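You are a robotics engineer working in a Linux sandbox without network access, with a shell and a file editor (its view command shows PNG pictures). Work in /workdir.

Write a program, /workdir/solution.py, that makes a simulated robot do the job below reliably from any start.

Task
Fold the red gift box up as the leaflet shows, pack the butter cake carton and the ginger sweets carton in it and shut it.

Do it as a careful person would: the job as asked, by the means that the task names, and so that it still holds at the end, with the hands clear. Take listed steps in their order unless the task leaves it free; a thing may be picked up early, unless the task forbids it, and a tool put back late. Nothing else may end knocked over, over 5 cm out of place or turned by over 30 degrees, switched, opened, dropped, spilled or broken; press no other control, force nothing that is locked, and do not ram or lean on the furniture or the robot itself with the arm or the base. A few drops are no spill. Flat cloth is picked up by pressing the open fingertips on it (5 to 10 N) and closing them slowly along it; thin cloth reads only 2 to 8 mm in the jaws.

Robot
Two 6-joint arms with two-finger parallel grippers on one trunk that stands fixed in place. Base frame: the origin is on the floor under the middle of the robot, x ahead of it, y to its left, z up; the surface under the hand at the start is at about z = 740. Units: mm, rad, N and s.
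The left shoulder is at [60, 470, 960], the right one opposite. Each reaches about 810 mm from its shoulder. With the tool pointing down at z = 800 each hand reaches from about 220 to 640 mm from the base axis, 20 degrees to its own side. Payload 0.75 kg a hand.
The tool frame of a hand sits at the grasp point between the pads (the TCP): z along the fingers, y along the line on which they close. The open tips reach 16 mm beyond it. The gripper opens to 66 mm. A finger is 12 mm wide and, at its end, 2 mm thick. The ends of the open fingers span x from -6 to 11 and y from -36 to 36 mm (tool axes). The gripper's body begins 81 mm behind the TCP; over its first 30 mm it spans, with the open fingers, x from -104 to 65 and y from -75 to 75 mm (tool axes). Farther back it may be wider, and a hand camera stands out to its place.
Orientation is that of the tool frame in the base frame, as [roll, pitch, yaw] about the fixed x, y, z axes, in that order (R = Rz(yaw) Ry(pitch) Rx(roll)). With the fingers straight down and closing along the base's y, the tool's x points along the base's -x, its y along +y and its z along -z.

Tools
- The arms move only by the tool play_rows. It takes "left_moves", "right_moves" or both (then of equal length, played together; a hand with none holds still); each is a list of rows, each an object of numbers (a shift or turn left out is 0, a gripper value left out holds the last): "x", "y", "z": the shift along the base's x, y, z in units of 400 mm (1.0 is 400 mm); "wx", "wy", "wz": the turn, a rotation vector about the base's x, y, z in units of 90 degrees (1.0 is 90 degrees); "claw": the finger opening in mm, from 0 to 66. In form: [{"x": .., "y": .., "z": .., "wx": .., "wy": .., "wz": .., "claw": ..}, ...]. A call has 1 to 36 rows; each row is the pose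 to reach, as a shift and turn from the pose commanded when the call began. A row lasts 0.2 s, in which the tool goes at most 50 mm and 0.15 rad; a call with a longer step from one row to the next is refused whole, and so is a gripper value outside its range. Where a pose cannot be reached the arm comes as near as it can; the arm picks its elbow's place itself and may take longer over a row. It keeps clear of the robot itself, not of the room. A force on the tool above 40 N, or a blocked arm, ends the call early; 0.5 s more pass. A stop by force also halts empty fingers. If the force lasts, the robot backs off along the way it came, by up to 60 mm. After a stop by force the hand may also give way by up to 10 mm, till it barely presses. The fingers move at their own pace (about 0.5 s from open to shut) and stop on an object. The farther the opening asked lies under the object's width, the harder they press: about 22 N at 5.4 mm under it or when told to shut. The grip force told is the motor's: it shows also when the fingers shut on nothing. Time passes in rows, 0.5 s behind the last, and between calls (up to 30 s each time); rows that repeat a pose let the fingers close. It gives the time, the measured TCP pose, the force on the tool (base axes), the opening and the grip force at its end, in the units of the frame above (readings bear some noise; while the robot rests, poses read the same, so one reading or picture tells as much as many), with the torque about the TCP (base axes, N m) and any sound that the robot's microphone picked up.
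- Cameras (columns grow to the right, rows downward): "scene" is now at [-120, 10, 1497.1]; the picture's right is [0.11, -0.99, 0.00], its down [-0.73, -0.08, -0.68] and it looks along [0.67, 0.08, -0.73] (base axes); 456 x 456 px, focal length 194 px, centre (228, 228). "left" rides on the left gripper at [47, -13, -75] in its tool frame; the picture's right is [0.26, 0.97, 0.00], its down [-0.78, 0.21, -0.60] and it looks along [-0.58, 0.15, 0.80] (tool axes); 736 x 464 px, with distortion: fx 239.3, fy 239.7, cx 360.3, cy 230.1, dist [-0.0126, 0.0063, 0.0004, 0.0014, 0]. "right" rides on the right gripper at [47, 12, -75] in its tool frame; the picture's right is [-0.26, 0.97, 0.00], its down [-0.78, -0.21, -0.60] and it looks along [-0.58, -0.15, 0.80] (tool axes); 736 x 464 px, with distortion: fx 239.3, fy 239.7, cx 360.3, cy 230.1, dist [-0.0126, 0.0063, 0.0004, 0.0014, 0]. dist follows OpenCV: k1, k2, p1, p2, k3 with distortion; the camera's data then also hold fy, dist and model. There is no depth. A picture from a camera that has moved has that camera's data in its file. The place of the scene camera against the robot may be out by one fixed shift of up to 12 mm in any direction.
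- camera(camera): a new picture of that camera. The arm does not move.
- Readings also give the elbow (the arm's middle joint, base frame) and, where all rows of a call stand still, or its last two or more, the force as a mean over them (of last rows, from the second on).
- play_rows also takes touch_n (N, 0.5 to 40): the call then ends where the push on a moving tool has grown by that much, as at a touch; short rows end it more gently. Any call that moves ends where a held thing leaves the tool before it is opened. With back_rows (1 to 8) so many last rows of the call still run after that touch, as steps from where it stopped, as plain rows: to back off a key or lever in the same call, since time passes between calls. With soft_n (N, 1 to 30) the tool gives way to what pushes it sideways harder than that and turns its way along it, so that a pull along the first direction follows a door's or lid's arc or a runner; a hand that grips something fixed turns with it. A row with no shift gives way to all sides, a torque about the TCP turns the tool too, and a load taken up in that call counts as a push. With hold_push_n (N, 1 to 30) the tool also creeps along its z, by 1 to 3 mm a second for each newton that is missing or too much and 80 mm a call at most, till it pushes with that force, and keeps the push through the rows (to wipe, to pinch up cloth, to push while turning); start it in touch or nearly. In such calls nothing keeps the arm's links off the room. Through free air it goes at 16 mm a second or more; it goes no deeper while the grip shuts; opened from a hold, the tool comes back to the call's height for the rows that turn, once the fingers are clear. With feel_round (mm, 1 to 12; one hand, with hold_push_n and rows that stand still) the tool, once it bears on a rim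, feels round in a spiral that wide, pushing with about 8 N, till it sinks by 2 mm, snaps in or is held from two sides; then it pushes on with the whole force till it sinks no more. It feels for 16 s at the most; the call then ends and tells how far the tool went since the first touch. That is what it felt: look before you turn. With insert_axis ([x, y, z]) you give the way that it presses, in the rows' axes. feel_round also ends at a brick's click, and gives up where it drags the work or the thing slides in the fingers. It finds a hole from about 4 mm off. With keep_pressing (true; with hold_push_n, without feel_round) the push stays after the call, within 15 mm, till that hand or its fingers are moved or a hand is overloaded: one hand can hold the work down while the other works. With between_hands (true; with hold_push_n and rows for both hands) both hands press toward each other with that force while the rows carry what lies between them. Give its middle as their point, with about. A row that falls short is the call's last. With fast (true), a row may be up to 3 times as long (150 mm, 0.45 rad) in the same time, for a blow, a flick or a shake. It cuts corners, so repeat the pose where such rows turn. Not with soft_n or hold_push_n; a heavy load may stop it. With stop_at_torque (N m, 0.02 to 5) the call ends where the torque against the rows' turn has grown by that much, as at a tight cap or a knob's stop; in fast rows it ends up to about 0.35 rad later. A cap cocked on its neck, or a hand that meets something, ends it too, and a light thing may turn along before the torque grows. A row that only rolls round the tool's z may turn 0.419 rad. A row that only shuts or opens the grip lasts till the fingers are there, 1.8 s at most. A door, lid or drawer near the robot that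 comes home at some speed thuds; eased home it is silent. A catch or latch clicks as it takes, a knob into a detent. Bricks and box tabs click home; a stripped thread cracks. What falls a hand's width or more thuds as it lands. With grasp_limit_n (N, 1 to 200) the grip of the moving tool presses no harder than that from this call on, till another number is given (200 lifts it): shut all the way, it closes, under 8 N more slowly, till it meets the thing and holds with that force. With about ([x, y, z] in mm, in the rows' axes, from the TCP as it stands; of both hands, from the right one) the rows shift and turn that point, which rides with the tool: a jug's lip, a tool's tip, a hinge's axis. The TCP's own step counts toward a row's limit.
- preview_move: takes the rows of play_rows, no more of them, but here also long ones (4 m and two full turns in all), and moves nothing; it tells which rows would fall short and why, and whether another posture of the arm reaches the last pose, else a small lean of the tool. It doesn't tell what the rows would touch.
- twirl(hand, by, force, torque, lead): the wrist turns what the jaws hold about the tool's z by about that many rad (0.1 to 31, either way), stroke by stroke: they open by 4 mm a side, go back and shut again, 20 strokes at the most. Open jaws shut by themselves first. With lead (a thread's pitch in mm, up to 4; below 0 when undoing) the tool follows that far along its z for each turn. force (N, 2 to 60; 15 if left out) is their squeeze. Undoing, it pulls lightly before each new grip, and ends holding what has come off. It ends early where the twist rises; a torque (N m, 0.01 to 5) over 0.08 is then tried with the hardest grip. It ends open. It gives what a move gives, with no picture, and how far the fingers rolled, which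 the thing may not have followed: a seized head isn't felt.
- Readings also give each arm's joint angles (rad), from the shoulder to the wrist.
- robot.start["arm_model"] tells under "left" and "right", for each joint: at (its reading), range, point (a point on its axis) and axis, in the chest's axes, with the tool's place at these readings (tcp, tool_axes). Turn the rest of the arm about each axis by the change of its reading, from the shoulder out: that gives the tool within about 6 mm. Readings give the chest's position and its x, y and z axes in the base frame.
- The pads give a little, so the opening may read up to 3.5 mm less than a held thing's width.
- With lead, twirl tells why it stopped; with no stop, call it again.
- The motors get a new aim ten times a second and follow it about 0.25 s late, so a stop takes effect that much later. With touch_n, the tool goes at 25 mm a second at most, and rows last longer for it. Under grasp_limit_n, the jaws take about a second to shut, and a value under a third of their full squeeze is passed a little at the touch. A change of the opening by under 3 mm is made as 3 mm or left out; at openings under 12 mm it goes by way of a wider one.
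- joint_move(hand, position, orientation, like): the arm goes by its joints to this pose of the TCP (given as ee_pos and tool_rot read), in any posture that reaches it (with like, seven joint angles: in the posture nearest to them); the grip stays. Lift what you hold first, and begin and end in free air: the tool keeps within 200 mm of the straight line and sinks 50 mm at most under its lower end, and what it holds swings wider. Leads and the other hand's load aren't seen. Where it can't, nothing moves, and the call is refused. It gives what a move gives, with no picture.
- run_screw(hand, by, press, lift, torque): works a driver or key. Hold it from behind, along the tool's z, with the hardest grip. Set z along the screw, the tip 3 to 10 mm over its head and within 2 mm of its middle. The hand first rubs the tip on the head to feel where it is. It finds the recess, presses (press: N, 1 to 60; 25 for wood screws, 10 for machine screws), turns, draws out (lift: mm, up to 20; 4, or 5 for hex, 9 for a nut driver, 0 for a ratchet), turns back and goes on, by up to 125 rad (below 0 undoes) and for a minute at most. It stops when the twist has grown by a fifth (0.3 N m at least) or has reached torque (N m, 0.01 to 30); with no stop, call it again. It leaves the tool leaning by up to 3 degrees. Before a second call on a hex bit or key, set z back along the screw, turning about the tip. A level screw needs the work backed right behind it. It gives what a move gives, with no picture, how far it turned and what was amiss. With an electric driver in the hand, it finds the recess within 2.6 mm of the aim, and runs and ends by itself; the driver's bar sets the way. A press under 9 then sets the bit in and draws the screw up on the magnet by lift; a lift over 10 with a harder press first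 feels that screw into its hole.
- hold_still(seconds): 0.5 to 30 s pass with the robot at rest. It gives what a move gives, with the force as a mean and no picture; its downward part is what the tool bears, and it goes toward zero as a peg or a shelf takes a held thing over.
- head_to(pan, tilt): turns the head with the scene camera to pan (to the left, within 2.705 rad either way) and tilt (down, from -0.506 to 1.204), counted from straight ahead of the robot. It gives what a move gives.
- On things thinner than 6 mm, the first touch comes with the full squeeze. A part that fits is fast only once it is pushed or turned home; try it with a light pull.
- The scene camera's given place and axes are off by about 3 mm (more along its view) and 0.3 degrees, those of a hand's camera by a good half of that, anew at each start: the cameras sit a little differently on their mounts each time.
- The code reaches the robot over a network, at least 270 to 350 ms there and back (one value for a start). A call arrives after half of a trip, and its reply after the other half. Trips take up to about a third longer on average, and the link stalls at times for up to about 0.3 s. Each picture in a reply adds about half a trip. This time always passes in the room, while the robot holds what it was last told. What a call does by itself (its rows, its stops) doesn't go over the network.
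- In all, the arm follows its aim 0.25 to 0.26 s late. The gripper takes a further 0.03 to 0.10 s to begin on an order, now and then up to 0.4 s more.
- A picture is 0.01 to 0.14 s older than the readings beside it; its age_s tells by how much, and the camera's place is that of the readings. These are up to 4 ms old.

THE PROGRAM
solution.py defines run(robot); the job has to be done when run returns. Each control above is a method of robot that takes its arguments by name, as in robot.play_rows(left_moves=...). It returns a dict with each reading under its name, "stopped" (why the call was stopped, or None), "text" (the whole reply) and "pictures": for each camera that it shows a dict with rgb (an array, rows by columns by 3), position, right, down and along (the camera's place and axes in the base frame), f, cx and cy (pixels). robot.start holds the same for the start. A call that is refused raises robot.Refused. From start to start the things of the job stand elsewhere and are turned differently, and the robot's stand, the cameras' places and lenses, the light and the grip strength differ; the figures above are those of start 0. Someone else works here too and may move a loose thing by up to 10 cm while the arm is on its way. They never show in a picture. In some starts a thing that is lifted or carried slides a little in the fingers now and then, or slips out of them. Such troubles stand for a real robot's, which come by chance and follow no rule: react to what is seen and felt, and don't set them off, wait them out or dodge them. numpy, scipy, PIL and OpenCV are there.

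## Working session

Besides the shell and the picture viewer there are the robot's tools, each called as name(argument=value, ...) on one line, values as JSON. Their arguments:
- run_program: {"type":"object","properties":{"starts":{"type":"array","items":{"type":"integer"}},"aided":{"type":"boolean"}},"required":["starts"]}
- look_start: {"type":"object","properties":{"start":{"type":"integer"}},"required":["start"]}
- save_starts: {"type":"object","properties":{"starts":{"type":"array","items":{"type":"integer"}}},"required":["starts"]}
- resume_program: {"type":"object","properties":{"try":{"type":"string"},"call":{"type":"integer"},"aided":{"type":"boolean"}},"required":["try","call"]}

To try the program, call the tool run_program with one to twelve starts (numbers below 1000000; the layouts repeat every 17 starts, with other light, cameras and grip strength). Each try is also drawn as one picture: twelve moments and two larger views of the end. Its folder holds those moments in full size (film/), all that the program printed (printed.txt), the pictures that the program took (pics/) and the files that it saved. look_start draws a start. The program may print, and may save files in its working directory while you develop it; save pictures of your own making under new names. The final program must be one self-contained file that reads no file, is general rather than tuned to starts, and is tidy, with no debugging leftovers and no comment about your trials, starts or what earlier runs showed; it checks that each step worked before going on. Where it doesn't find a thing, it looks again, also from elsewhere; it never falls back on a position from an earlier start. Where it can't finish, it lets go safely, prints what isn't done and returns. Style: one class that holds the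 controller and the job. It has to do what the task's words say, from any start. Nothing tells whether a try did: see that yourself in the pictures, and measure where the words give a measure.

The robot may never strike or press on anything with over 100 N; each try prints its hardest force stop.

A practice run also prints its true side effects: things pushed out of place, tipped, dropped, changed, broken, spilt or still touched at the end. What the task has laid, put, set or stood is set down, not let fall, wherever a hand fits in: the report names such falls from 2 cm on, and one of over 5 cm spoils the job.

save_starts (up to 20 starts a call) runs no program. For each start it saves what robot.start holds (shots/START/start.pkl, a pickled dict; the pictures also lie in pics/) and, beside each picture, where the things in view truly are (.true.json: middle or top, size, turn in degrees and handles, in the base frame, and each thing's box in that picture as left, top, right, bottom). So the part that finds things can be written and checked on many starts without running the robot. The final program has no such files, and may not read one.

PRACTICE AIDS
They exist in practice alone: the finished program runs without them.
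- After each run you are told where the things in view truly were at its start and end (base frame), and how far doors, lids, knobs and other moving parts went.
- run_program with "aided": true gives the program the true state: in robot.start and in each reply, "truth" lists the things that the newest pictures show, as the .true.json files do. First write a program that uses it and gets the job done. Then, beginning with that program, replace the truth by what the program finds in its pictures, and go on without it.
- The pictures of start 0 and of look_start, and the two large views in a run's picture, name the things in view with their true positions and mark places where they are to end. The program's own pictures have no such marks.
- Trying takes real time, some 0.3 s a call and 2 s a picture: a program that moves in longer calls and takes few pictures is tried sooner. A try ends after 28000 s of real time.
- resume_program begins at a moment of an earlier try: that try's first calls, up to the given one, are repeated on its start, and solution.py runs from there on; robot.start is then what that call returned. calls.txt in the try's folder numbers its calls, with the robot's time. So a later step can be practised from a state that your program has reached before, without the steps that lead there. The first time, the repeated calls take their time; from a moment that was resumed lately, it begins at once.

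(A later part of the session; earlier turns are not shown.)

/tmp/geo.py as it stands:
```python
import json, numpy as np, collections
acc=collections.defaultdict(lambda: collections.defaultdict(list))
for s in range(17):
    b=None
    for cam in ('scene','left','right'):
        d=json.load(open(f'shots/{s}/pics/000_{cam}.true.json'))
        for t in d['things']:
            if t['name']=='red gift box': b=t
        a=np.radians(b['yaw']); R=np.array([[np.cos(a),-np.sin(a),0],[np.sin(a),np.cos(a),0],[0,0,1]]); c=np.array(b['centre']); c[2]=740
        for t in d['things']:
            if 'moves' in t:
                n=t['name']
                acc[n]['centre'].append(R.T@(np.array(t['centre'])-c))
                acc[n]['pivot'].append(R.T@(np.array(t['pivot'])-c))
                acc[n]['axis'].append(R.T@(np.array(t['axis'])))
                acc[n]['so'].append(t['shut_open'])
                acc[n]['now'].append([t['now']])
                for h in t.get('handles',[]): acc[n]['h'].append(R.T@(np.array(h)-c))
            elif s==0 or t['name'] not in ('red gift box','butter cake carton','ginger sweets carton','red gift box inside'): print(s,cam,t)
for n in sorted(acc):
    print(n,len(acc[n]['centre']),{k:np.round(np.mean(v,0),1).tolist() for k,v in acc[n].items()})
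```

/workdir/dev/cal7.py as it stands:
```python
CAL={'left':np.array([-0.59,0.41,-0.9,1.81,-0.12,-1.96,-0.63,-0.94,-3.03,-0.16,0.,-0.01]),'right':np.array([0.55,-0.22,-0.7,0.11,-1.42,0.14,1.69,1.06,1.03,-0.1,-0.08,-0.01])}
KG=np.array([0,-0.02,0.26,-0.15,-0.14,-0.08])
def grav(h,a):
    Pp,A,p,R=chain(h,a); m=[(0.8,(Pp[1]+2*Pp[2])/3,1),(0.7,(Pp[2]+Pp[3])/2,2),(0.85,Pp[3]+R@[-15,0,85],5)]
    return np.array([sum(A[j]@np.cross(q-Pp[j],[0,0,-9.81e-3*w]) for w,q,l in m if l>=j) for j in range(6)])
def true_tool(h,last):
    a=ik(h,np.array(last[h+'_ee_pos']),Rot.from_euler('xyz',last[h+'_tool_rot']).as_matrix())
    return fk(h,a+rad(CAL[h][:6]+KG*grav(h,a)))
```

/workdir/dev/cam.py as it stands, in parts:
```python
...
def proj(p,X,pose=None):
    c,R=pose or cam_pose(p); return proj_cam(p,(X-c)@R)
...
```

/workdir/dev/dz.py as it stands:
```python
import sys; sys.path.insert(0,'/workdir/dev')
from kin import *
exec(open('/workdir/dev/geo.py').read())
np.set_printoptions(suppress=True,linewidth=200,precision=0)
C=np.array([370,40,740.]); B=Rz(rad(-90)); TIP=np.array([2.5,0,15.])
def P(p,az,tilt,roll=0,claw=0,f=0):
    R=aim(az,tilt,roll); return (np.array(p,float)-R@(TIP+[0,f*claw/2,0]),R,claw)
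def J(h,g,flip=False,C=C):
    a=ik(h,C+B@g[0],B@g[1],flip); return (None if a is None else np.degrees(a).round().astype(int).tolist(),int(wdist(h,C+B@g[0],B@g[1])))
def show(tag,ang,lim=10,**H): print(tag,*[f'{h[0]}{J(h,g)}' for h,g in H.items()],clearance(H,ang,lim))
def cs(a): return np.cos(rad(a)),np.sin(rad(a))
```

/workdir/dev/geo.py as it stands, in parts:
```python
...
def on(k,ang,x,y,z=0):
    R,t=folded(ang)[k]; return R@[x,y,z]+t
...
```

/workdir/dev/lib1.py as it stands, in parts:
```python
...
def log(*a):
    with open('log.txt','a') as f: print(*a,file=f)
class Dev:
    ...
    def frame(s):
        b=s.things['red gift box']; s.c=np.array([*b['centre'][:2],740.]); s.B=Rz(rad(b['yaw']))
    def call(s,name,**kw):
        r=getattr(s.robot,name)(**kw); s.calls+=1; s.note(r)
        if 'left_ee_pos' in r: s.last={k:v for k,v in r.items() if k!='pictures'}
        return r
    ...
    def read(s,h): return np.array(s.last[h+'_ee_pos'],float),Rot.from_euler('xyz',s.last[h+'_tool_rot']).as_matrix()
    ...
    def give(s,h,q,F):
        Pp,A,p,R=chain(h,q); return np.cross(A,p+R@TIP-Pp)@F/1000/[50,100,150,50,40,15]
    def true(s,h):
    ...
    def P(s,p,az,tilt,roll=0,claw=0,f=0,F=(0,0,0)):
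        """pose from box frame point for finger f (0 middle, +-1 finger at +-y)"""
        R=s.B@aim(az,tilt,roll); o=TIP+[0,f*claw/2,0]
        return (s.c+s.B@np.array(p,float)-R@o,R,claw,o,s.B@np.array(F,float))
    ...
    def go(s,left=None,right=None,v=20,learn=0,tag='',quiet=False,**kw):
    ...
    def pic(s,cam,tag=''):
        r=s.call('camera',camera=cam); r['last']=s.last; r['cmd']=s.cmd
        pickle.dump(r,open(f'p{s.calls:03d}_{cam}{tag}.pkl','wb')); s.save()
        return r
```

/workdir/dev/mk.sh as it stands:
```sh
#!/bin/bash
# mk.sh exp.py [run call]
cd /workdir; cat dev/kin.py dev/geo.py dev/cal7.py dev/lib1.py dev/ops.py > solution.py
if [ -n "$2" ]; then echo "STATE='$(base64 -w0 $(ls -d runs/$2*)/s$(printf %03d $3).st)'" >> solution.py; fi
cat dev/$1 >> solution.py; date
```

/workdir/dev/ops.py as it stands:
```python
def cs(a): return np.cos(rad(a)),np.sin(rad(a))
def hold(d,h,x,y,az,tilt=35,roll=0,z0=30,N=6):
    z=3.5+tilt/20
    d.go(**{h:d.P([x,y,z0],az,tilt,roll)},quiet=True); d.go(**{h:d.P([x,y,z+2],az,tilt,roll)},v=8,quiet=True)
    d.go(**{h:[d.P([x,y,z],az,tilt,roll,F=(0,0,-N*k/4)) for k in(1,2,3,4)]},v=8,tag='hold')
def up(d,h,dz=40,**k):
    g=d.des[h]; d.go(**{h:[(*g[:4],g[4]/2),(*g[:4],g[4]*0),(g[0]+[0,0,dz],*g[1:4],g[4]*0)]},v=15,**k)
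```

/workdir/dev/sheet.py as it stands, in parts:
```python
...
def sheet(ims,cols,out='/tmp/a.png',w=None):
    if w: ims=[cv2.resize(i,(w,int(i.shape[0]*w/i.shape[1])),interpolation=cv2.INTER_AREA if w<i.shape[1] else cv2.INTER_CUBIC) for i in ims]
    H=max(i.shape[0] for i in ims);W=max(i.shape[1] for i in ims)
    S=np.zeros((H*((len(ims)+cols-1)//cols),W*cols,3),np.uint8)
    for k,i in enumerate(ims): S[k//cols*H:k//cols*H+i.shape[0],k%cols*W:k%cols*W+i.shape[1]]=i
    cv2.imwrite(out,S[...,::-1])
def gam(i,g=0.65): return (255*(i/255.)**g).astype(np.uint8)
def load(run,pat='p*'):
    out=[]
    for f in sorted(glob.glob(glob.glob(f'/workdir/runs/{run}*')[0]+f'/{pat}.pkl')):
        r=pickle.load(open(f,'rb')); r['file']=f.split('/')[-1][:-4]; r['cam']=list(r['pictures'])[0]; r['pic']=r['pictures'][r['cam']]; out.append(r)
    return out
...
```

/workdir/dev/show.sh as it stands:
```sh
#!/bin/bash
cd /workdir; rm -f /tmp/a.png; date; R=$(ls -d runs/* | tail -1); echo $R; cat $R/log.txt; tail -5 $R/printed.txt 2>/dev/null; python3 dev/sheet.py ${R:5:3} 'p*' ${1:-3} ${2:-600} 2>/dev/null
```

View /tmp/a.png

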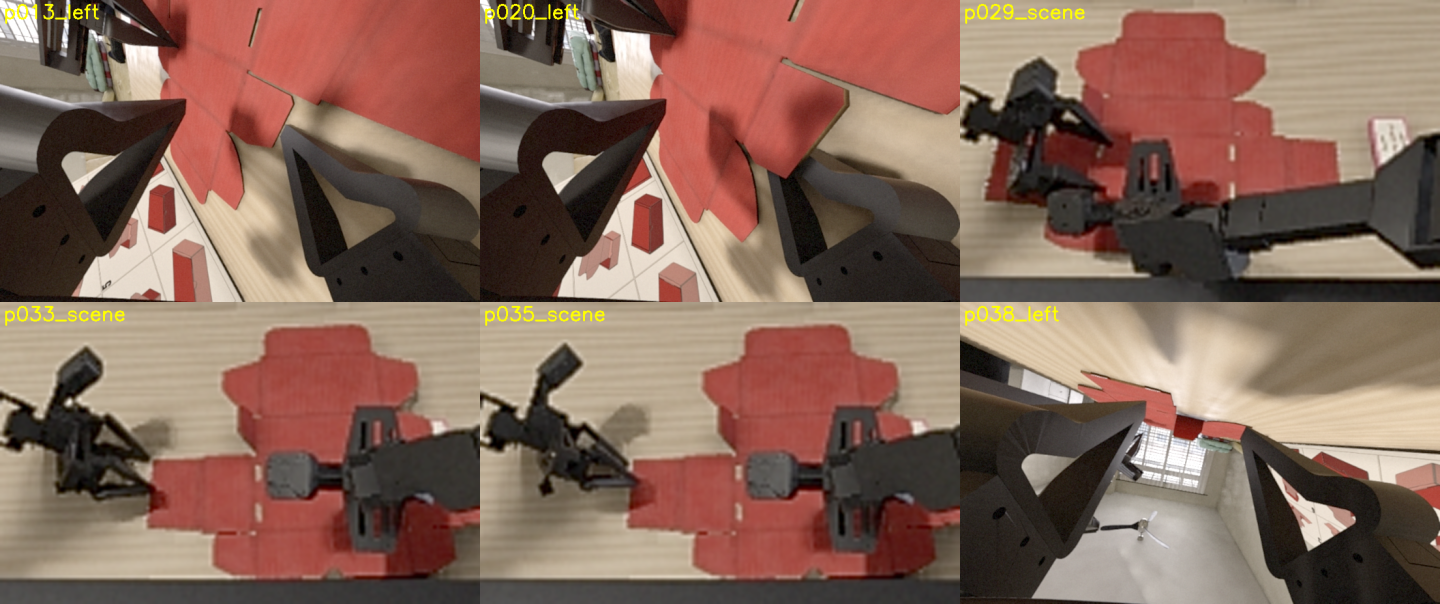

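```bash
cd /workdir && cat > dev/e10.py <<'E'
def run(robot):
    d=Dev(robot); P=d.P; d.frame()
    d.go(left=P([-110,-30,25],0,55,-90,66,1),right=P([0,-25,40],90,45,-90),quiet=True)
    for t,roll,c,N in((45,-90,14,8),(45,-90,14,12),(45,-90,0,4),(45,-90,0,8),(45,-90,0,12),(30,0,14,8),(30,0,14,12),(30,0,0,8)):
        d.frame(); H=lambda z,N=0,c=c:P([0,-25,z],90,t,roll,c,1 if roll else 0,(0,0,-N))
        d.go(right=H(25),quiet=True); d.go(right=H(8),v=8,quiet=True)
        d.go(right=[H(6,N*k/4) for k in(1,2,3,4)],tag=(t,roll,c,N)); d.call('hold_still',seconds=3); d.pic('left')
        d.go(right=[H(6,N/2),H(6),H(25)],tag='up')
        if d.things['red gift box']['centre'][2]>744:
            d.pic('left'); d.go(right=[H(25,0,30)]*4,tag='open'); d.pic('left')
            if d.things['red gift box']['centre'][2]>744: return
E
dev/mk.sh e10.py 013 7 && python3 dev/fake.py
```

```text
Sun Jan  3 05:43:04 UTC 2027
ok
```

resume_program(try="013_start7", call=7, aided=true)

```text
start 7: the program ran to its end; ended at 28 s after 10 calls; force stops 0; side effects: month box is still touched; picture: runs/017_start7/film.png
truly, at the start (base frame, mm): red gift box middle [339.0, 1.0, 741.0], turned -92.0 degrees; butter cake carton middle [371.0, 411.0, 750.0], turned -48.0 degrees; red gift box inside top [343.0, 1.0, 743.0], turned -92.0 degrees; ginger sweets carton middle [403.0, -257.0, 749.0], turned -180.0 degrees; red gift box right outer wall middle [334.0, -124.0, 741.0], turned to -0.0 degrees (shut 90.0, open 0.0); red gift box right wall top middle [333.0, -158.0, 741.0], turned to 0.0 degrees (shut 90.0, open 0.0); red gift box right back ear middle [421.0, -117.0, 741.0], turned to 0.0 degrees (shut 90.0, open 0.0); red gift box right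 front ear middle [248.0, -110.0, 741.0], turned to -0.0 degrees (shut 90.0, open 0.0); red gift box right inner wall middle [331.0, -193.0, 741.0], turned to 0.0 degrees (shut 90.0, open 0.0); red gift box back wall middle [427.0, -2.0, 741.0], turned to -0.0 degrees (shut 90.0, open 0.0); red gift box front wall middle [251.0, 5.0, 741.0], turned to 0.0 degrees (shut 90.0, open 0.0); red gift box left outer wall middle [344.0, 126.0, 741.0], turned to -0.0 degrees (shut 90.0, open 0.0); red gift box left wall top middle [345.0, 161.0, 741.0], turned to 0.0 degrees (shut 90.0, open 0.0); red gift box left inner wall middle [346.0, 195.0, 741.0], turned to 0.0 degrees (shut 90.0, open 0.0); red gift box left front ear middle [257.0, 120.0, 741.0], turned to -0.0 degrees (shut 90.0, open 0.0); red gift box right lid wing middle [510.0, -111.0, 741.0], turned to 0.0 degrees (shut 90.0, open 0.0)
truly, at the end (base frame, mm): red gift box middle [369.0, 34.0, 751.0], turned -91.0 degrees; butter cake carton middle [371.0, 411.0, 750.0], turned -48.0 degrees; red gift box inside top [373.0, 34.0, 752.0], turned -91.0 degrees; ginger sweets carton middle [403.0, -257.0, 749.0], turned -180.0 degrees; red gift box left outer wall middle [371.0, 159.0, 750.0], turned to 0.1 degrees (shut 90.0, open 0.0); red gift box front wall middle [281.0, 36.0, 759.0], turned to 0.0 degrees (shut 90.0, open 0.0); red gift box left front ear middle [284.0, 151.0, 758.0], turned to 0.0 degrees (shut 90.0, open 0.0); red gift box left wall top middle [371.0, 194.0, 750.0], turned to 0.1 degrees (shut 90.0, open 0.0); red gift box left inner wall middle [372.0, 229.0, 750.0], turned to -0.0 degrees (shut 90.0, open 0.0); red gift box back wall middle [457.0, 33.0, 745.0], turned to 2.5 degrees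 (shut 90.0, open 0.0); red gift box left back ear middle [457.0, 148.0, 744.0], turned to 0.4 degrees (shut 90.0, open 0.0); red gift box right outer wall middle [367.0, -90.0, 752.0], turned to -0.1 degrees (shut 90.0, open 0.0); red gift box right front ear middle [280.0, -79.0, 759.0], turned to 0.0 degrees (shut 90.0, open 0.0); red gift box right back ear middle [453.0, -82.0, 746.0], turned to 0.1 degrees (shut 90.0, open 0.0); red gift box right wall top middle [366.0, -125.0, 752.0], turned to 0.2 degrees (shut 90.0, open 0.0); red gift box right inner wall middle [365.0, -160.0, 752.0], turned to -0.0 degrees (shut 90.0, open 0.0)
truly, parts that move: red gift box right outer wall turns from 90 (shut) to 0 (open) degrees: -0 at the start, -0.1 to -0 on the way, -0.1 at the end; red gift box right wall top turns from 90 (shut) to 0 (open) degrees: 0 at the start, 0 to 0.2 on the way, 0.2 at the end; red gift box right back ear turns from 90 (shut) to 0 (open) degrees: 0 at the start, 0 to 0.1 on the way, 0.1 at the end; red gift box right front ear turns from 90 (shut) to 0 (open) degrees: -0 at the start, -0 to -0 on the way, 0 at the end; red gift box right inner wall turns from 90 (shut) to 0 (open) degrees: 0 at the start, 0 to 0 on the way, -0 at the end; red gift box back wall turns from 90 (shut) to 0 (open) degrees: -0 at the start, -0 to 2.5 on the way, 2.5 at the end; red gift box front wall turns from 90 (shut) to 0 (open) degrees: 0 at the start, 0 to 0 on the way, 0 at the end; red gift box left outer wall turns from 90 (shut) to 0 (open) degrees: -0 at the start, -0 to 0.2 on the way, 0.1 at the end
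```

```bash
cd /workdir && dev/show.sh 3 480
```

```text
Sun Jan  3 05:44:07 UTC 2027
runs/017_start7
11 (45, -90, 14, 8) R [  0.2 -24.2   5.2] e [ 0.2  0.8 -0.8] F [18 -7 26] | [0 1 1] -91 t0 
14 up R [  1.9 -25.1  16.9] e [ 1.9 -0.1 -8.1] F [-16   4  -8] | [ 2 -1 11] -91 t3 B=1
16 open R [  3.6 -25.7  17.8] e [ 3.6 -0.7 -7.2] F [ 2 -1 -6] | [ 4 -1 11] -91 t5 B=2
```

```bash
cd /workdir && cat > /tmp/v.py <<'E'
import sys; sys.path.insert(0,'dev')
from sheet import *; from cam import *
ims=[]
for r in load('017'):
    l=r['last']; p=np.array(l['right_ee_pos'])+Rot.from_euler('xyz',l['right_tool_rot']).as_matrix()@[2.5,0,10]; u,v=proj(r['pic'],p).astype(int)
    ims.append(cv2.resize(np.rot90(gam(r['pic']['rgb'][v-55:v+55,u-55:u+55],.5),-1),None,fx=4,fy=4,interpolation=cv2.INTER_CUBIC))
sheet(ims,3)
E
python3 /tmp/v.py
```

```text
(no output)
```

View /tmp/a.png

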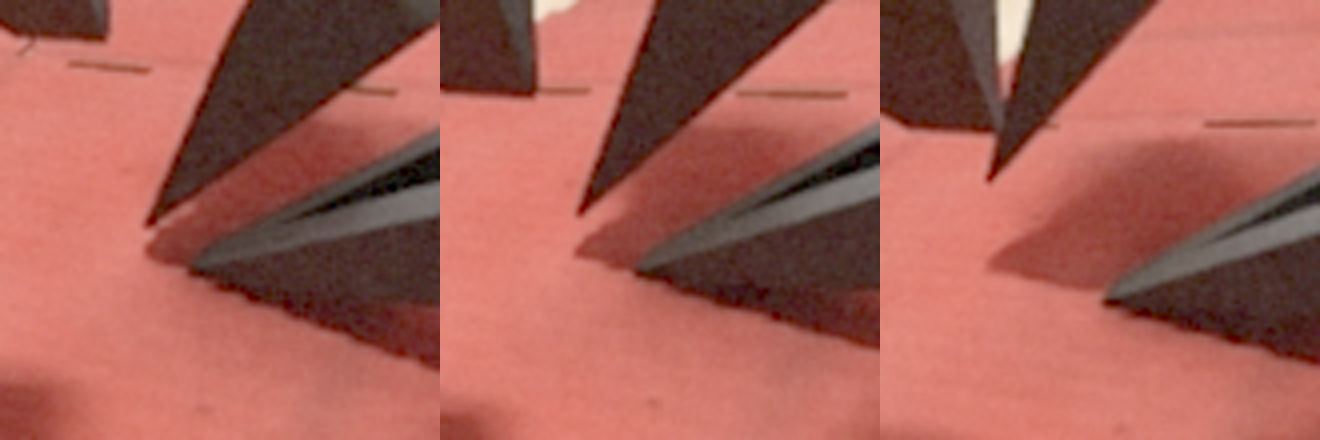

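```bash
cd /workdir && cat > dev/e10.py <<'E'
def run(robot):
    d=Dev(robot); P=d.P; d.frame()
    L=lambda z,N=0:P([-125,0,z],0,25,-90,F=(0,0,-N))
    d.go(left=L(50),right=P([0,-25,40],90,45,-90),quiet=True)
    for t,roll,N in((45,-90,3),(45,-90,5),(30,-90,5),(30,-90,8),(15,-90,8),(15,-90,12),(15,0,12),(35,0,5),(35,0,8),(35,0,12),(35,-170,8),(35,-170,12),(45,-90,7)):
        d.frame(); H=lambda z,N=0:P([30,-15,z],100,t,roll,0,0,(0,0,-N)); z=6+5*abs(cs(roll)[0])*cs(t)[1]
        d.go(right=H(30),quiet=True); d.go(right=H(z+2),v=8,quiet=True)
        d.go(right=[H(z,N*k/4) for k in(1,2,3,4)],tag=(t,roll,N)); d.call('hold_still',seconds=2)
        d.go(right=[H(z,N/2),H(z),H(28)],quiet=True)
        if d.things['red gift box']['centre'][2]>744:
            log('STUCK'); d.go(right=H(z),quiet=True); d.go(left=[L(10),L(5,4)],quiet=True); d.go(right=H(50),tag='pull'); d.go(left=L(50),tag='free')
            if d.things['red gift box']['centre'][2]>744: return
E
dev/mk.sh e10.py 013 7 && python3 dev/fake.py
```

```text
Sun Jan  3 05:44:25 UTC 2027
ok
```

resume_program(try="013_start7", call=7, aided=true)

```text
start 7: the program ran to its end; ended at 139 s after 66 calls; force stops 0; side effects: none; picture: runs/018_start7/film.png
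truly, at the start (base frame, mm): red gift box middle [339.0, 1.0, 741.0], turned -92.0 degrees; butter cake carton middle [371.0, 411.0, 750.0], turned -48.0 degrees; red gift box inside top [343.0, 1.0, 743.0], turned -92.0 degrees; ginger sweets carton middle [403.0, -257.0, 749.0], turned -180.0 degrees; red gift box right outer wall middle [334.0, -124.0, 741.0], turned to -0.0 degrees (shut 90.0, open 0.0); red gift box right wall top middle [333.0, -158.0, 741.0], turned to 0.0 degrees (shut 90.0, open 0.0); red gift box right back ear middle [421.0, -117.0, 741.0], turned to 0.0 degrees (shut 90.0, open 0.0); red gift box right front ear middle [248.0, -110.0, 741.0], turned to -0.0 degrees (shut 90.0, open 0.0); red gift box right inner wall middle [331.0, -193.0, 741.0], turned to 0.0 degrees (shut 90.0, open 0.0); red gift box back wall middle [427.0, -2.0, 741.0], turned to -0.0 degrees (shut 90.0, open 0.0); red gift box front wall middle [251.0, 5.0, 741.0], turned to 0.0 degrees (shut 90.0, open 0.0); red gift box left outer wall middle [344.0, 126.0, 741.0], turned to -0.0 degrees (shut 90.0, open 0.0); red gift box left wall top middle [345.0, 161.0, 741.0], turned to 0.0 degrees (shut 90.0, open 0.0); red gift box left inner wall middle [346.0, 195.0, 741.0], turned to 0.0 degrees (shut 90.0, open 0.0); red gift box left front ear middle [257.0, 120.0, 741.0], turned to -0.0 degrees (shut 90.0, open 0.0); red gift box right lid wing middle [510.0, -111.0, 741.0], turned to 0.0 degrees (shut 90.0, open 0.0)
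truly, at the end (base frame, mm): red gift box middle [374.0, 46.0, 742.0], turned -91.0 degrees; butter cake carton middle [371.0, 411.0, 750.0], turned -48.0 degrees; red gift box inside top [378.0, 46.0, 743.0], turned -91.0 degrees; ginger sweets carton middle [403.0, -257.0, 749.0], turned -180.0 degrees; red gift box left outer wall middle [375.0, 171.0, 742.0], turned to 0.0 degrees (shut 90.0, open 0.0); red gift box left wall top middle [375.0, 206.0, 742.0], turned to 0.1 degrees (shut 90.0, open 0.0); red gift box front wall middle [286.0, 47.0, 742.0], turned to 0.0 degrees (shut 90.0, open 0.0); red gift box left inner wall middle [376.0, 240.0, 742.0], turned to -0.0 degrees (shut 90.0, open 0.0); red gift box right outer wall middle [373.0, -79.0, 742.0], turned to 0.0 degrees (shut 90.0, open 0.0); red gift box left front ear middle [288.0, 162.0, 742.0], turned to 0.0 degrees (shut 90.0, open 0.0); red gift box left back ear middle [462.0, 160.0, 742.0], turned to 0.0 degrees (shut 90.0, open 0.0); red gift box back wall middle [462.0, 45.0, 742.0], turned to -0.0 degrees (shut 90.0, open 0.0); red gift box right back ear middle [459.0, -70.0, 742.0], turned to 0.1 degrees (shut 90.0, open 0.0); red gift box right inner wall middle [372.0, -148.0, 742.0], turned to -0.0 degrees (shut 90.0, open 0.0); red gift box left lid wing middle [550.0, 149.0, 742.0], turned to 0.0 degrees (shut 90.0, open 0.0); red gift box lid middle [548.0, 44.0, 742.0], turned to 0.0 degrees (shut 90.0, open 0.0)
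truly, parts that move: red gift box right outer wall turns from 90 (shut) to 0 (open) degrees: -0 at the start, -0 to -0 on the way, 0 at the end; red gift box right wall top turns from 90 (shut) to 0 (open) degrees: 0 at the start, 0 to 0.2 on the way, 0.2 at the end; red gift box right back ear turns from 90 (shut) to 0 (open) degrees: 0 at the start, 0 to 0.1 on the way, 0.1 at the end; red gift box right front ear turns from 90 (shut) to 0 (open) degrees: -0 at the start, -0 to -0 on the way, 0 at the end; red gift box right inner wall turns from 90 (shut) to 0 (open) degrees: 0 at the start, 0 to 0 on the way, -0 at the end; red gift box back wall turns from 90 (shut) to 0 (open) degrees: -0 at the start, -0 to -0 on the way, -0 at the end; red gift box front wall turns from 90 (shut) to 0 (open) degrees: 0 at the start, 0 to 0 on the way, 0 at the end; red gift box left outer wall turns from 90 (shut) to 0 (open) degrees: -0 at the start, -0 to -0 on the way, 0 at the end
```

```bash
cd /workdir && dev/show.sh 3 480
```

```text
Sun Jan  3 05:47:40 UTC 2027
runs/018_start7
11 (45, -90, 3) R [ 28.2 -13.1   6.1] e [-1.8  1.9  0.1] F [ 1 -3 10] | [-1  1  1] -91 t0 
16 (45, -90, 5) R [ 29.7 -13.    6.1] e [-0.3  2.   0.1] F [ 8 -4 18] | [-1  1  1] -90 t0 
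21 (30, -90, 5) R [ 29.7 -12.6   5.9] e [-0.3  2.4 -0.1] F [13 -7 18] | [-1  1  1] -91 t0 
26 (30, -90, 8) R [ 31.3 -12.3   5.8] e [ 1.3  2.7 -0.2] F [16 -6 24] | [0 0 1] -91 t0 
31 (15, -90, 8) R [ 29.9 -13.4   6. ] e [-0.1  1.6 -0. ] F [ 1 -2 24] | [0 0 1] -91 t0 
36 (15, -90, 12) R [ 29.6 -13.5   6.1] e [-0.4  1.5  0.1] F [ 9 -6 31] | [0 0 1] -90 t0 
41 (15, 0, 12) R [ 31.2 -13.9   7.6] e [1.2 1.1 0.3] F [-4  1 32] | [-1  1  1] -90 t0 
46 (35, 0, 5) R [ 30.4 -14.6   9.4] e [0.4 0.4 0.6] F [10 -5 22] | [-2  1  1] -90 t0 
51 (35, 0, 8) R [ 29.1 -13.9   9.3] e [-0.9  1.1  0.4] F [11 -4 24] | [-1  1  1] -91 t0 
56 (35, 0, 12) R [ 30.  -14.7   9.2] e [0.  0.3 0.3] F [12 -5 32] | [-1  1  1] -91 t0 
61 (35, -170, 8) R [ 30.2 -15.3   8.4] e [ 0.2 -0.3 -0.4] F [10 -6 26] | [0 0 1] -91 t0 
66 (35, -170, 12) R [ 29.5 -15.2   8.2] e [-0.5 -0.2 -0.7] F [ 9 -5 32] | [-2  1  1] -91 t0 
71 (45, -90, 7) R [ 28.9 -15.3   6. ] e [-1.1 -0.3 -0. ] F [12 -5 25] | [-1  0  1] -91 t0 
```

```bash
cd /workdir && sed -i 's#/1000/\[50,100,150,50,40,15\]#/1000/[90,180,270,90,70,25]#' dev/lib1.py && python3 - <<'E'
s=open('/workdir/dev/ops.py').read()
s=s.replace('N=6):','N=10):').replace('z=3.5+tilt/20','z=(6 if h=="right" else 4)+5*abs(cs(roll)[0])*cs(tilt)[1]')
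open('/workdir/dev/ops.py','w').write(s)
E
cat > dev/e11.py <<'E'
def run(robot):
    d=Dev(robot); P=d.P; d.frame()
    S=lambda p,t=52,roll=-90,az=0,c=66,F=(0,0,0):P(p,az,t,roll,c,1,F)
    hold(d,'right',0,-20,90,35,-178); d.frame()
    def W(a,x,roll=None,N=1,off=2): return S(on('B',{'B':a},x,101,-off),55+min(a,100)/18,-90+min(a,100) if roll is None else roll,F=np.array([0,-cs(a)[1],cs(a)[0]])*(1+a/50)*N)
    d.go(left=[W(10,-100),W(20,-100),W(30,-100)],v=5,tag=30)
    d.go(left=[W(45,-100),W(60,-100)],v=6,tag=60)
    d.go(left=[W(75,-100),W(90,-100)],v=6,tag=90)
    d.pic('scene')
    d.go(left=[W(a,-100,N=0) for a in(70,50,30,15)],v=9,tag='release')
    a=d.ang['B']-12
    d.go(left=W(a,-70,N=0),v=6,tag='in')
    d.go(left=[W(45,-70),W(60,-70)],v=6,tag=60)
    d.go(left=[W(75,-70),W(90,-70)],v=6,tag=90)
    d.go(left=[W(105,-70),W(122,-70,0)],v=6,tag=122)
    d.pic('scene')
    up(d,'right',15); d.go(right=[P([30,-45,50],90,35,-178),P([200,-45,70],120,30,-120)],tag='holder off')
    d.go(left=[W(135,-70,-10),W(150,-70,-25)],v=5,tag=150)
    d.pic('scene')
    d.go(left=[W(160,-70,-32),W(170,-70,-40)],v=5,tag=170)
    d.pic('scene');d.pic('right')
    d.go(left=[g[:4] for g in(W(150,-70,-25),W(125,-70,0),W(100,-70,0),W(60,-70,0))],v=9,tag='back')
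    d.go(left=W(60,-160,0)[:4],v=15,tag='out')
    d.pic('scene')
E
dev/mk.sh e11.py 016 21 && python3 dev/fake.py
```

```text
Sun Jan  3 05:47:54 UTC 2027
ok
```

resume_program(try="016_start7", call=21, aided=true)

```text
start 7: the program ran to its end; ended at 71 s after 15 calls; force stops 0; side effects: none; picture: runs/019_start7/film.png
truly, at the start (base frame, mm): red gift box middle [339.0, 1.0, 741.0], turned -92.0 degrees; butter cake carton middle [371.0, 411.0, 750.0], turned -48.0 degrees; red gift box inside top [343.0, 1.0, 743.0], turned -92.0 degrees; ginger sweets carton middle [403.0, -257.0, 749.0], turned -180.0 degrees; red gift box right outer wall middle [334.0, -124.0, 741.0], turned to -0.0 degrees (shut 90.0, open 0.0); red gift box right wall top middle [333.0, -158.0, 741.0], turned to 0.0 degrees (shut 90.0, open 0.0); red gift box right back ear middle [421.0, -117.0, 741.0], turned to 0.0 degrees (shut 90.0, open 0.0); red gift box right front ear middle [248.0, -110.0, 741.0], turned to -0.0 degrees (shut 90.0, open 0.0); red gift box right inner wall middle [331.0, -193.0, 741.0], turned to 0.0 degrees (shut 90.0, open 0.0); red gift box back wall middle [427.0, -2.0, 741.0], turned to -0.0 degrees (shut 90.0, open 0.0); red gift box front wall middle [251.0, 5.0, 741.0], turned to 0.0 degrees (shut 90.0, open 0.0); red gift box left outer wall middle [344.0, 126.0, 741.0], turned to -0.0 degrees (shut 90.0, open 0.0); red gift box left wall top middle [345.0, 161.0, 741.0], turned to 0.0 degrees (shut 90.0, open 0.0); red gift box left inner wall middle [346.0, 195.0, 741.0], turned to 0.0 degrees (shut 90.0, open 0.0); red gift box left front ear middle [257.0, 120.0, 741.0], turned to -0.0 degrees (shut 90.0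, open 0.0); red gift box right lid wing middle [510.0, -111.0, 741.0], turned to 0.0 degrees (shut 90.0, open 0.0)
truly, at the end (base frame, mm): red gift box middle [303.0, 43.0, 741.0], turned -108.0 degrees; butter cake carton middle [371.0, 411.0, 750.0], turned -48.0 degrees; red gift box inside top [307.0, 41.0, 743.0], turned -108.0 degrees; ginger sweets carton middle [403.0, -257.0, 749.0], turned -180.0 degrees; red gift box back wall middle [382.0, 17.0, 759.0], turned to 34.4 degrees (shut 90.0, open 0.0); red gift box left back ear middle [417.0, 126.0, 758.0], turned to -2.4 degrees (shut 90.0, open 0.0); red gift box left outer wall middle [342.0, 161.0, 742.0], turned to 0.0 degrees (shut 90.0, open 0.0); red gift box left wall top middle [353.0, 195.0, 742.0], turned to 0.1 degrees (shut 90.0, open 0.0); red gift box left lid wing middle [482.0, 95.0, 809.0], turned to 1.2 degrees (shut 90.0, open 0.0); red gift box left inner wall middle [364.0, 227.0, 742.0], turned to -0.0 degrees (shut 90.0, open 0.0); red gift box right back ear middle [345.0, -92.0, 759.0], turned to 0.1 degrees (shut 90.0, open 0.0); red gift box front wall middle [220.0, 70.0, 742.0], turned to 0.1 degrees (shut 90.0, open 0.0); red gift box lid middle [449.0, -5.0, 808.0], turned to 0.0 degrees (shut 90.0, open 0.0); red gift box right outer wall middle [264.0, -76.0, 742.0], turned to 0.3 degrees (shut 90.0, open 0.0); red gift box left front ear middle [257.0, 179.0, 742.0], turned to 0.0 degrees (shut 90.0, open 0.0); red gift box right lid wing middle [417.0, -105.0, 808.0], turned to 0.1 degrees (shut 90.0, open 0.0)
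truly, parts that move: red gift box right outer wall turns from 90 (shut) to 0 (open) degrees: -0 at the start, -0 to 0.5 on the way, 0.3 at the end; red gift box right wall top turns from 90 (shut) to 0 (open) degrees: 0 at the start, 0 to 0.2 on the way, 0.1 at the end; red gift box right back ear turns from 90 (shut) to 0 (open) degrees: 0 at the start, 0 to 0.1 on the way, 0.1 at the end; red gift box right front ear turns from 90 (shut) to 0 (open) degrees: -0 at the start, -0 to 0.5 on the way, 0.5 at the end; red gift box right inner wall turns from 90 (shut) to 0 (open) degrees: 0 at the start, 0 to 0 on the way, -0 at the end; red gift box back wall turns from 90 (shut) to 0 (open) degrees: -0 at the start, -0 to 79.2 on the way, 34.4 at the end; red gift box front wall turns from 90 (shut) to 0 (open) degrees: 0 at the start, 0 to 0.1 on the way, 0.1 at the end; red gift box left outer wall turns from 90 (shut) to 0 (open) degrees: -0 at the start, -0 to -0 on the way, 0 at the end
```

```bash
cd /workdir && dev/show.sh 3 480
```

```text
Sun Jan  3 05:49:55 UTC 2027
runs/019_start7
24 hold R [  0.2 -20.    8.4] e [ 0.2  0.  -0.5] F [19 -7 21] | [-1  0  1] -91 t0 lbe=26
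25 30 L [-102.    93.3   13.3] e [-2.  -2.7 -8.7] F [  4  13 -13] | [0 0 2] -91 t0 B=10 lbe=38
26 60 L [-97.4  75.6  36.8] e [ 2.6 -4.8 -2.3] F [ 3  8 -8] | [0 0 1] -91 t0 lbe=85
27 90 L [-96.4  51.6  42.9] e [ 3.6 -6.9 -3.1] F [ 3  9 -7] | [0 0 1] -91 t0 lbe=54
29 release L [-101.2  100.5    9.7] e [-1.2  0.5 -1.4] F [ -3 -10   6] | [0 0 1] -91 t0 lbe=12
30 in L [-77.6 111.3   3.5] e [-7.6 11.7 13.2] F [-19 -14  20] | [3 3 1] -95 t0 lbe=8
31 60 L [-76.2  87.6  35.3] e [-6.2  7.2 -3.7] F [  2  18 -12] | [2 0 2] -96 t0 B=51 lbe=-1
32 90 L [-79.5  67.3  42.2] e [-9.5  8.8 -3.8] F [ -3  19 -12] | [ 1 -1  2] -96 t0 B=77 lbe=-14
33 122 L [-85.1  55.9  42.9] e [-15.1  21.3   2.6] F [-6 22 -8] | [-1 -6  1] -92 t0 B=79 lbe=-21 lw=-1
35  R [  1.7 -24.8  16.9] e [ 0.7 -4.8 -6.9] F [-16   5  -6] | [  0 -63   2] -105 t1 B=38 lbe=-4 lw=1
!! ["right hand out of reach, approached as far as the arm can: row 1 (row 1: the arm would meet the robot's body; short by 6.0 mm and 0.0 rad)"]
```

View /tmp/a.png

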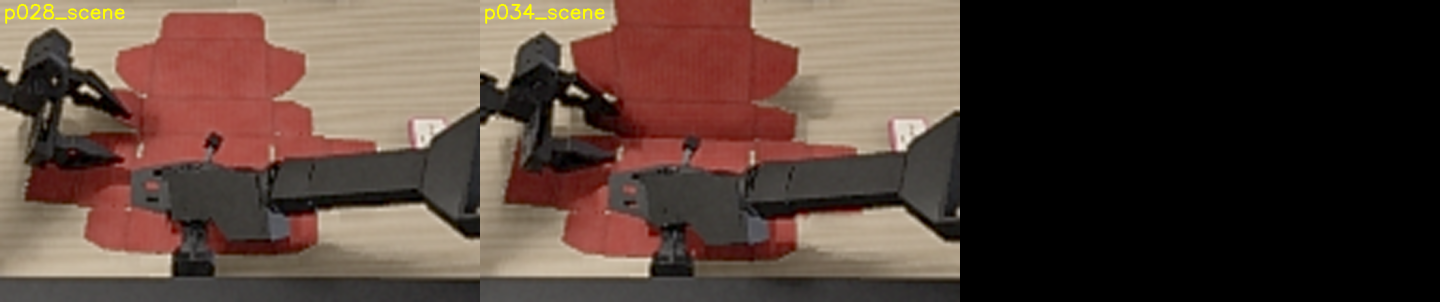

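```bash
cd /workdir && python3 - <<'E'
exec(open('/workdir/dev/dz.py').read())
H=P([-30,-22,6],100,35,-170)
for th in(60,90,110):
    a={'B':th}; show(th,a,5,left=P(on('B',a,-74,108,-2),0,60,-90+min(th,90),40,1),right=H)
for th,az,t,r in((45,-15,62,-125),(45,-25,62,-125),(45,-15,60,-100),(70,-22,60,-105),(90,-28,58,-90),(120,-25,50,-80),(150,-15,45,-70),(170,-10,40,-70)):
    a={'B':th}; show(th,a,4,left=P(on('B',a,-68,110,-6),az,t,r),**({'right':H} if th<125 else {}))
E
```

```text
60 l([-25, 41, 103, -90, 52, 108], 420) r([72, 57, 63, -42, 50, -83], 545) l.f+/B 0, l.f+/L 0, l.f+/lbe 0, l.f+/lw 0, r.f+/table 3, r.f+/base 0, r.f-/table 3, r.f-/base 0, hands 69
90 l([-26, 38, 110, -95, 51, 143], 392) r([72, 57, 63, -42, 50, -83], 545) l.f+/B 0, l.f+/L 1, l.f+/lbe 2, l.f+/lw 2, l.rail/lw 2, r.f+/table 3, r.f+/base 0, r.f-/table 3, r.f-/base 0, hands 55
110 l([-27, 37, 114, -98, 51, 147], 377) r([72, 57, 63, -42, 50, -83], 545) l.f+/B 0, l.f+/lbe 1, l.rail/lw 1, r.f+/table 3, r.f+/base 0, r.f-/table 3, r.f-/base 0, hands 38
45 l([-21, 55, 80, -73, 67, 4], 500) r([72, 57, 63, -42, 50, -83], 545) l.f+/B 0, l.f+/L 3, l.f+/lbe 0, l.f+/lw 2, l.f-/B 0, l.f-/L 0, l.f-/lw 0, l.rail/lw 0, r.f+/table 3, r.f+/base 0, r.f-/table 3, r.f-/base 0, hands 120
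45 l([-21, 60, 68, -65, 76, 1], 533) r([72, 57, 63, -42, 50, -83], 545) l.f+/B 0, l.f+/L 2, l.f+/lbe 0, l.f+/lw 0, l.f-/B 0, l.f-/L 0, l.f-/lw 0, l.rail/lw 0, r.f+/table 3, r.f+/base 0, r.f-/table 3, r.f-/base 0, hands 120
45 l([-22, 54, 80, -71, 65, 28], 500) r([72, 57, 63, -42, 50, -83], 545) l.f+/B 0, l.f+/L 3, l.f+/lbe 0, l.f+/lw 0, l.f-/B 0, l.f-/L 0, l.f-/lw 0, l.rail/lw 0, r.f+/table 3, r.f+/base 0, r.f-/table 3, r.f-/base 0, hands 119
70 l([-22, 53, 79, -67, 70, 22], 504) r([72, 57, 63, -42, 50, -83], 545) l.f+/B 0, l.f+/L 3, l.f+/lbe 0, l.f+/lw 1, l.f-/B 0, l.f-/L 0, l.f-/lw 0, l.rail/lw 0, r.f+/table 3, r.f+/base 0, r.f-/table 3, r.f-/base 0, hands 107
90 l([-24, 51, 78, -62, 73, 37], 505) r([72, 57, 63, -42, 50, -83], 545) l.f+/B 0, l.f-/B 0, l.f-/L 0, l.f-/lw 0, l.cam/lw 1, r.f+/table 3, r.f+/base 0, r.f-/table 3, r.f-/base 0, hands 92
120 l([-27, 44, 90, -60, 62, 45], 469) r([72, 57, 63, -42, 50, -83], 545) l.f+/B 0, l.f-/B 0, l.f-/L 3, r.f+/table 3, r.f+/base 0, r.f-/table 3, r.f-/base 0, hands 67
150 l([-31, 39, 102, -66, 48, 55], 425) l.f+/B 0, l.f-/B 1
170 l([-34, 37, 106, -67, 40, 51], 411) l.f+/B 2, l.f-/B 2
```

```bash
cd /workdir && cat > dev/e11.py <<'E'
def run(robot):
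    d=Dev(robot); P=d.P; d.frame()
    S=lambda p,t=52,roll=-90,az=0,c=66,F=(0,0,0):P(p,az,t,roll,c,1,F)
    hold(d,'right',30,42,130,25,-110); d.frame()
    d.go(left=S([-110,108,1],60),v=6,tag='back')
    d.go(left=[S([-95,108,0],60,F=(1,0,-1)),S([-85,108,0],60,F=(4,0,0))],v=4,tag='wedge')
    d.go(left=S([-73,108,0],60,F=(5,0,1)),v=4,tag='wedge'); d.pic('left')
    up(d,'right',25); hold(d,'right',-30,-22,100,35,-170); d.frame()
    def W(a,N=1,x=-73): return S(on('B',{'B':a},x,108,-2),60+min(a,90)/18,-90+min(a,95),c=66-min(a,90)/3,F=np.array([0,-cs(a)[1],cs(a)[0]])*(2+a/40)*N)
    d.go(left=[W(10),W(20),W(30)],v=5,tag=30)
    d.go(left=[W(45),W(60)],v=6,tag=60)
    d.go(left=[W(75),W(90)],v=6,tag=90)
    d.go(left=[W(105),W(118)],v=6,tag=118)
    d.pic('scene')
    d.go(left=[W(a,0) for a in(100,80,60,45)],v=9,tag='release')
    d.go(left=W(45,0,-155),tag='out'); b=d.ang['B']
    if b<35: return
    def V(a,N=1,x=-74,off=6):
        i=lambda v:np.interp(a,[45,70,90,120,150,170],v)
        return P(on('B',{'B':a},x,108,-off),i([-15,-22,-28,-25,-15,-10]),i([64,62,58,50,45,40]),i([-120,-105,-90,-80,-70,-70]),F=np.array([0,-cs(a)[1],cs(a)[0]])*(2+a/40)*N)
    d.go(left=V(b,0,-150,14)); d.go(left=V(b,0,off=12),tag='in'); d.pic('scene')
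    d.go(left=[V(b+10,.5),V(b+20),V(90)],v=6,tag=90)
    d.go(left=[V(105),V(122)],v=6,tag=122); d.pic('scene')
E
dev/mk.sh e11.py 016 21 && python3 dev/fake.py
```

```text
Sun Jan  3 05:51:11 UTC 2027
ok
```

resume_program(try="016_start7", call=21, aided=true)

```text
start 7: the program ran to its end; ended at 82 s after 24 calls; force stops 0; side effects: month box is still touched; month box back is still touched; month box left back ear is still touched; month box left dust is still touched; month box does not stay where it was left; picture: runs/020_start7/film.png
truly, at the start (base frame, mm): red gift box middle [339.0, 1.0, 741.0], turned -92.0 degrees; butter cake carton middle [371.0, 411.0, 750.0], turned -48.0 degrees; red gift box inside top [343.0, 1.0, 743.0], turned -92.0 degrees; ginger sweets carton middle [403.0, -257.0, 749.0], turned -180.0 degrees; red gift box right outer wall middle [334.0, -124.0, 741.0], turned to -0.0 degrees (shut 90.0, open 0.0); red gift box right wall top middle [333.0, -158.0, 741.0], turned to 0.0 degrees (shut 90.0, open 0.0); red gift box right back ear middle [421.0, -117.0, 741.0], turned to 0.0 degrees (shut 90.0, open 0.0); red gift box right front ear middle [248.0, -110.0, 741.0], turned to -0.0 degrees (shut 90.0, open 0.0); red gift box right inner wall middle [331.0, -193.0, 741.0], turned to 0.0 degrees (shut 90.0, open 0.0); red gift box back wall middle [427.0, -2.0, 741.0], turned to -0.0 degrees (shut 90.0, open 0.0); red gift box front wall middle [251.0, 5.0, 741.0], turned to 0.0 degrees (shut 90.0, open 0.0); red gift box left outer wall middle [344.0, 126.0, 741.0], turned to -0.0 degrees (shut 90.0, open 0.0); red gift box left wall top middle [345.0, 161.0, 741.0], turned to 0.0 degrees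 (shut 90.0, open 0.0); red gift box left inner wall middle [346.0, 195.0, 741.0], turned to 0.0 degrees (shut 90.0, open 0.0); red gift box left front ear middle [257.0, 120.0, 741.0], turned to -0.0 degrees (shut 90.0, open 0.0); red gift box right lid wing middle [510.0, -111.0, 741.0], turned to 0.0 degrees (shut 90.0, open 0.0)
truly, at the end (base frame, mm): red gift box middle [357.0, 21.0, 743.0], turned -98.0 degrees; butter cake carton middle [371.0, 411.0, 750.0], turned -48.0 degrees; red gift box inside top [361.0, 20.0, 745.0], turned -98.0 degrees; ginger sweets carton middle [403.0, -257.0, 749.0], turned -180.0 degrees; red gift box left back ear middle [411.0, 128.0, 771.0], turned to 15.7 degrees (shut 90.0, open 0.0); red gift box left lid wing middle [399.0, 115.0, 861.0], turned to -34.4 degrees (shut 90.0, open 0.0); red gift box front wall middle [270.0, 33.0, 744.0], turned to 1.1 degrees (shut 90.0, open 0.0); red gift box left outer wall middle [373.0, 145.0, 743.0], turned to -4.7 degrees (shut 90.0, open 0.0); red gift box back wall middle [401.0, 15.0, 773.0], turned to 111.9 degrees (shut 90.0, open 0.0); red gift box left front ear middle [286.0, 146.0, 746.0], turned to 0.0 degrees (shut 90.0, open 0.0); red gift box left wall top middle [378.0, 179.0, 741.0], turned to 3.8 degrees (shut 90.0, open 0.0); red gift box lid middle [373.0, 17.0, 854.0], turned to -5.1 degrees (shut 90.0, open 0.0); red gift box left inner wall middle [383.0, 213.0, 742.0], turned to -0.0 degrees (shut 90.0, open 0.0); red gift box right front ear middle [256.0, -81.0, 742.0], turned to 1.1 degrees (shut 90.0, open 0.0); red gift box right outer wall middle [340.0, -103.0, 741.0], turned to 1.2 degrees (shut 90.0, open 0.0); red gift box tuck flap middle [350.0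, 18.0, 934.0], turned to -0.0 degrees (shut 90.0, open 0.0)
truly, parts that move: red gift box right outer wall turns from 90 (shut) to 0 (open) degrees: -0 at the start, -0 to 2 on the way, 1.2 at the end; red gift box right wall top turns from 90 (shut) to 0 (open) degrees: 0 at the start, 0 to 0.3 on the way, 0.3 at the end; red gift box right back ear turns from 90 (shut) to 0 (open) degrees: 0 at the start, 0 to 1.4 on the way, 1.3 at the end; red gift box right front ear turns from 90 (shut) to 0 (open) degrees: -0 at the start, -0 to 1.6 on the way, 1.1 at the end; red gift box right inner wall turns from 90 (shut) to 0 (open) degrees: 0 at the start, 0 to 0 on the way, -0 at the end; red gift box back wall turns from 90 (shut) to 0 (open) degrees: -0 at the start, -0 to 111.9 on the way, 111.9 at the end; red gift box front wall turns from 90 (shut) to 0 (open) degrees: 0 at the start, 0 to 2.7 on the way, 1.1 at the end; red gift box left outer wall turns from 90 (shut) to 0 (open) degrees: -0 at the start, -4.7 to 0.4 on the way, -4.7 at the end
```

```bash
cd /workdir && dev/show.sh 4 440
```

```text
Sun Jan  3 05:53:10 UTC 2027
runs/020_start7
24 hold R [30.2 41.9  7.1] e [ 0.2 -0.1  0.4] F [ 6 -3 19] | [0 0 1] -91 t0 lbe=26
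25 back L [-107.4  106.1    1.5] e [ 2.6 -1.9  0.5] F [ -3 -12   8] | [0 0 1] -91 t0 lbe=19
26 wedge L [-87.3 110.4   1.9] e [-2.3  2.4  1.9] F [-14 -10   8] | [0 0 1] -91 t0 B=5 lbe=27
27 wedge L [-77.4 111.4   2. ] e [-4.4  3.4  2. ] F [-20  -9  10] | [0 0 1] -91 t0 B=10 lbe=27
29  R [31.4 40.7 25.3] e [ 1.4 -1.3 -6.4] F [-11   8  -6] | [14 -8  7] -91 t3 rfe=2 lbe=21 rbe=1 ro=2
32 hold R [-31.3 -21.9   8.7] e [-1.3  0.1 -0.1] F [ 1 -2 18] | [14 -7  2] -91 t1 F=1 B=8 rfe=1 lbe=26 ro=1
33 30 L [-75.9 100.8  18.2] e [-2.9 -1.3 -7.3] F [  3  13 -13] | [0 0 2] -91 t0 F=1 B=28 rfe=1 lbe=20 ro=1
34 60 L [-77.2  81.9  36.7] e [-4.2 -2.  -8.4] F [  1  15 -14] | [0 0 2] -91 t0 F=1 B=57 L=-1 rfe=1 lbe=17 lw=-4
35 90 L [-77.9  57.4  43.9] e [-4.9 -1.1 -9.1] F [ -1  13 -13] | [ 0 -1  2] -92 t0 F=1 B=90 L=-1 rfe=1 lbe=16 lw=-16
36 118 L [-78.1  41.3  46.7] e [-5.1  7.2 -1.2] F [  2  22 -11] | [-2 -3  2] -90 t1 F=1 B=105 rfe=1 lbe=15 lo=-2 lt=2 lw=-3
38 release L [-73.2  93.8  35.5] e [-0.2 -0.5 -1. ] F [-5 -8  7] | [-2 -3  1] -90 t0 F=1 B=52 rfe=1 lbe=15 rbe=1 lw=-2
39 out L [-155.2   93.    33.6] e [-0.2 -1.3 -2.9] F [ 4 10 -9] | [-2 -3  1] -90 t0 F=1 B=49 rfe=1 lbe=15 rbe=1 lw=-2
40  L [-150.8   99.9   29.1] e [-0.8 -1.2 -1.7] F [ -2 -11   5] | [-2 -3  1] -90 t0 F=1 B=49 rfe=1 lbe=15 rbe=1 lw=-2
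41 in L [-79.1 102.8  29. ] e [-5.1  3.2 -3.2] F [ -8 -11   6] | [ 1 -4  1] -95 t0 F=1 B=48 rfe=1 lbe=15 rbe=1 lw=-2
43 90 L [-79.2  64.1  47.6] e [-5.2  1.6 -5.4] F [-5  7 -6] | [ 2 -6  1] -98 t0 F=1 B=93 L=-5 rfe=1 lbe=16 lt=1 lw=-23
44 122 L [-79.8  47.8  54. ] e [-5.8 13.5  5.7] F [-1 25  1] | [ 2 -6  3] -98 t1 F=1 B=112 L=-5 rfe=1 lbe=16 lo=-5 lt=4 ro=1 lw=-34
```

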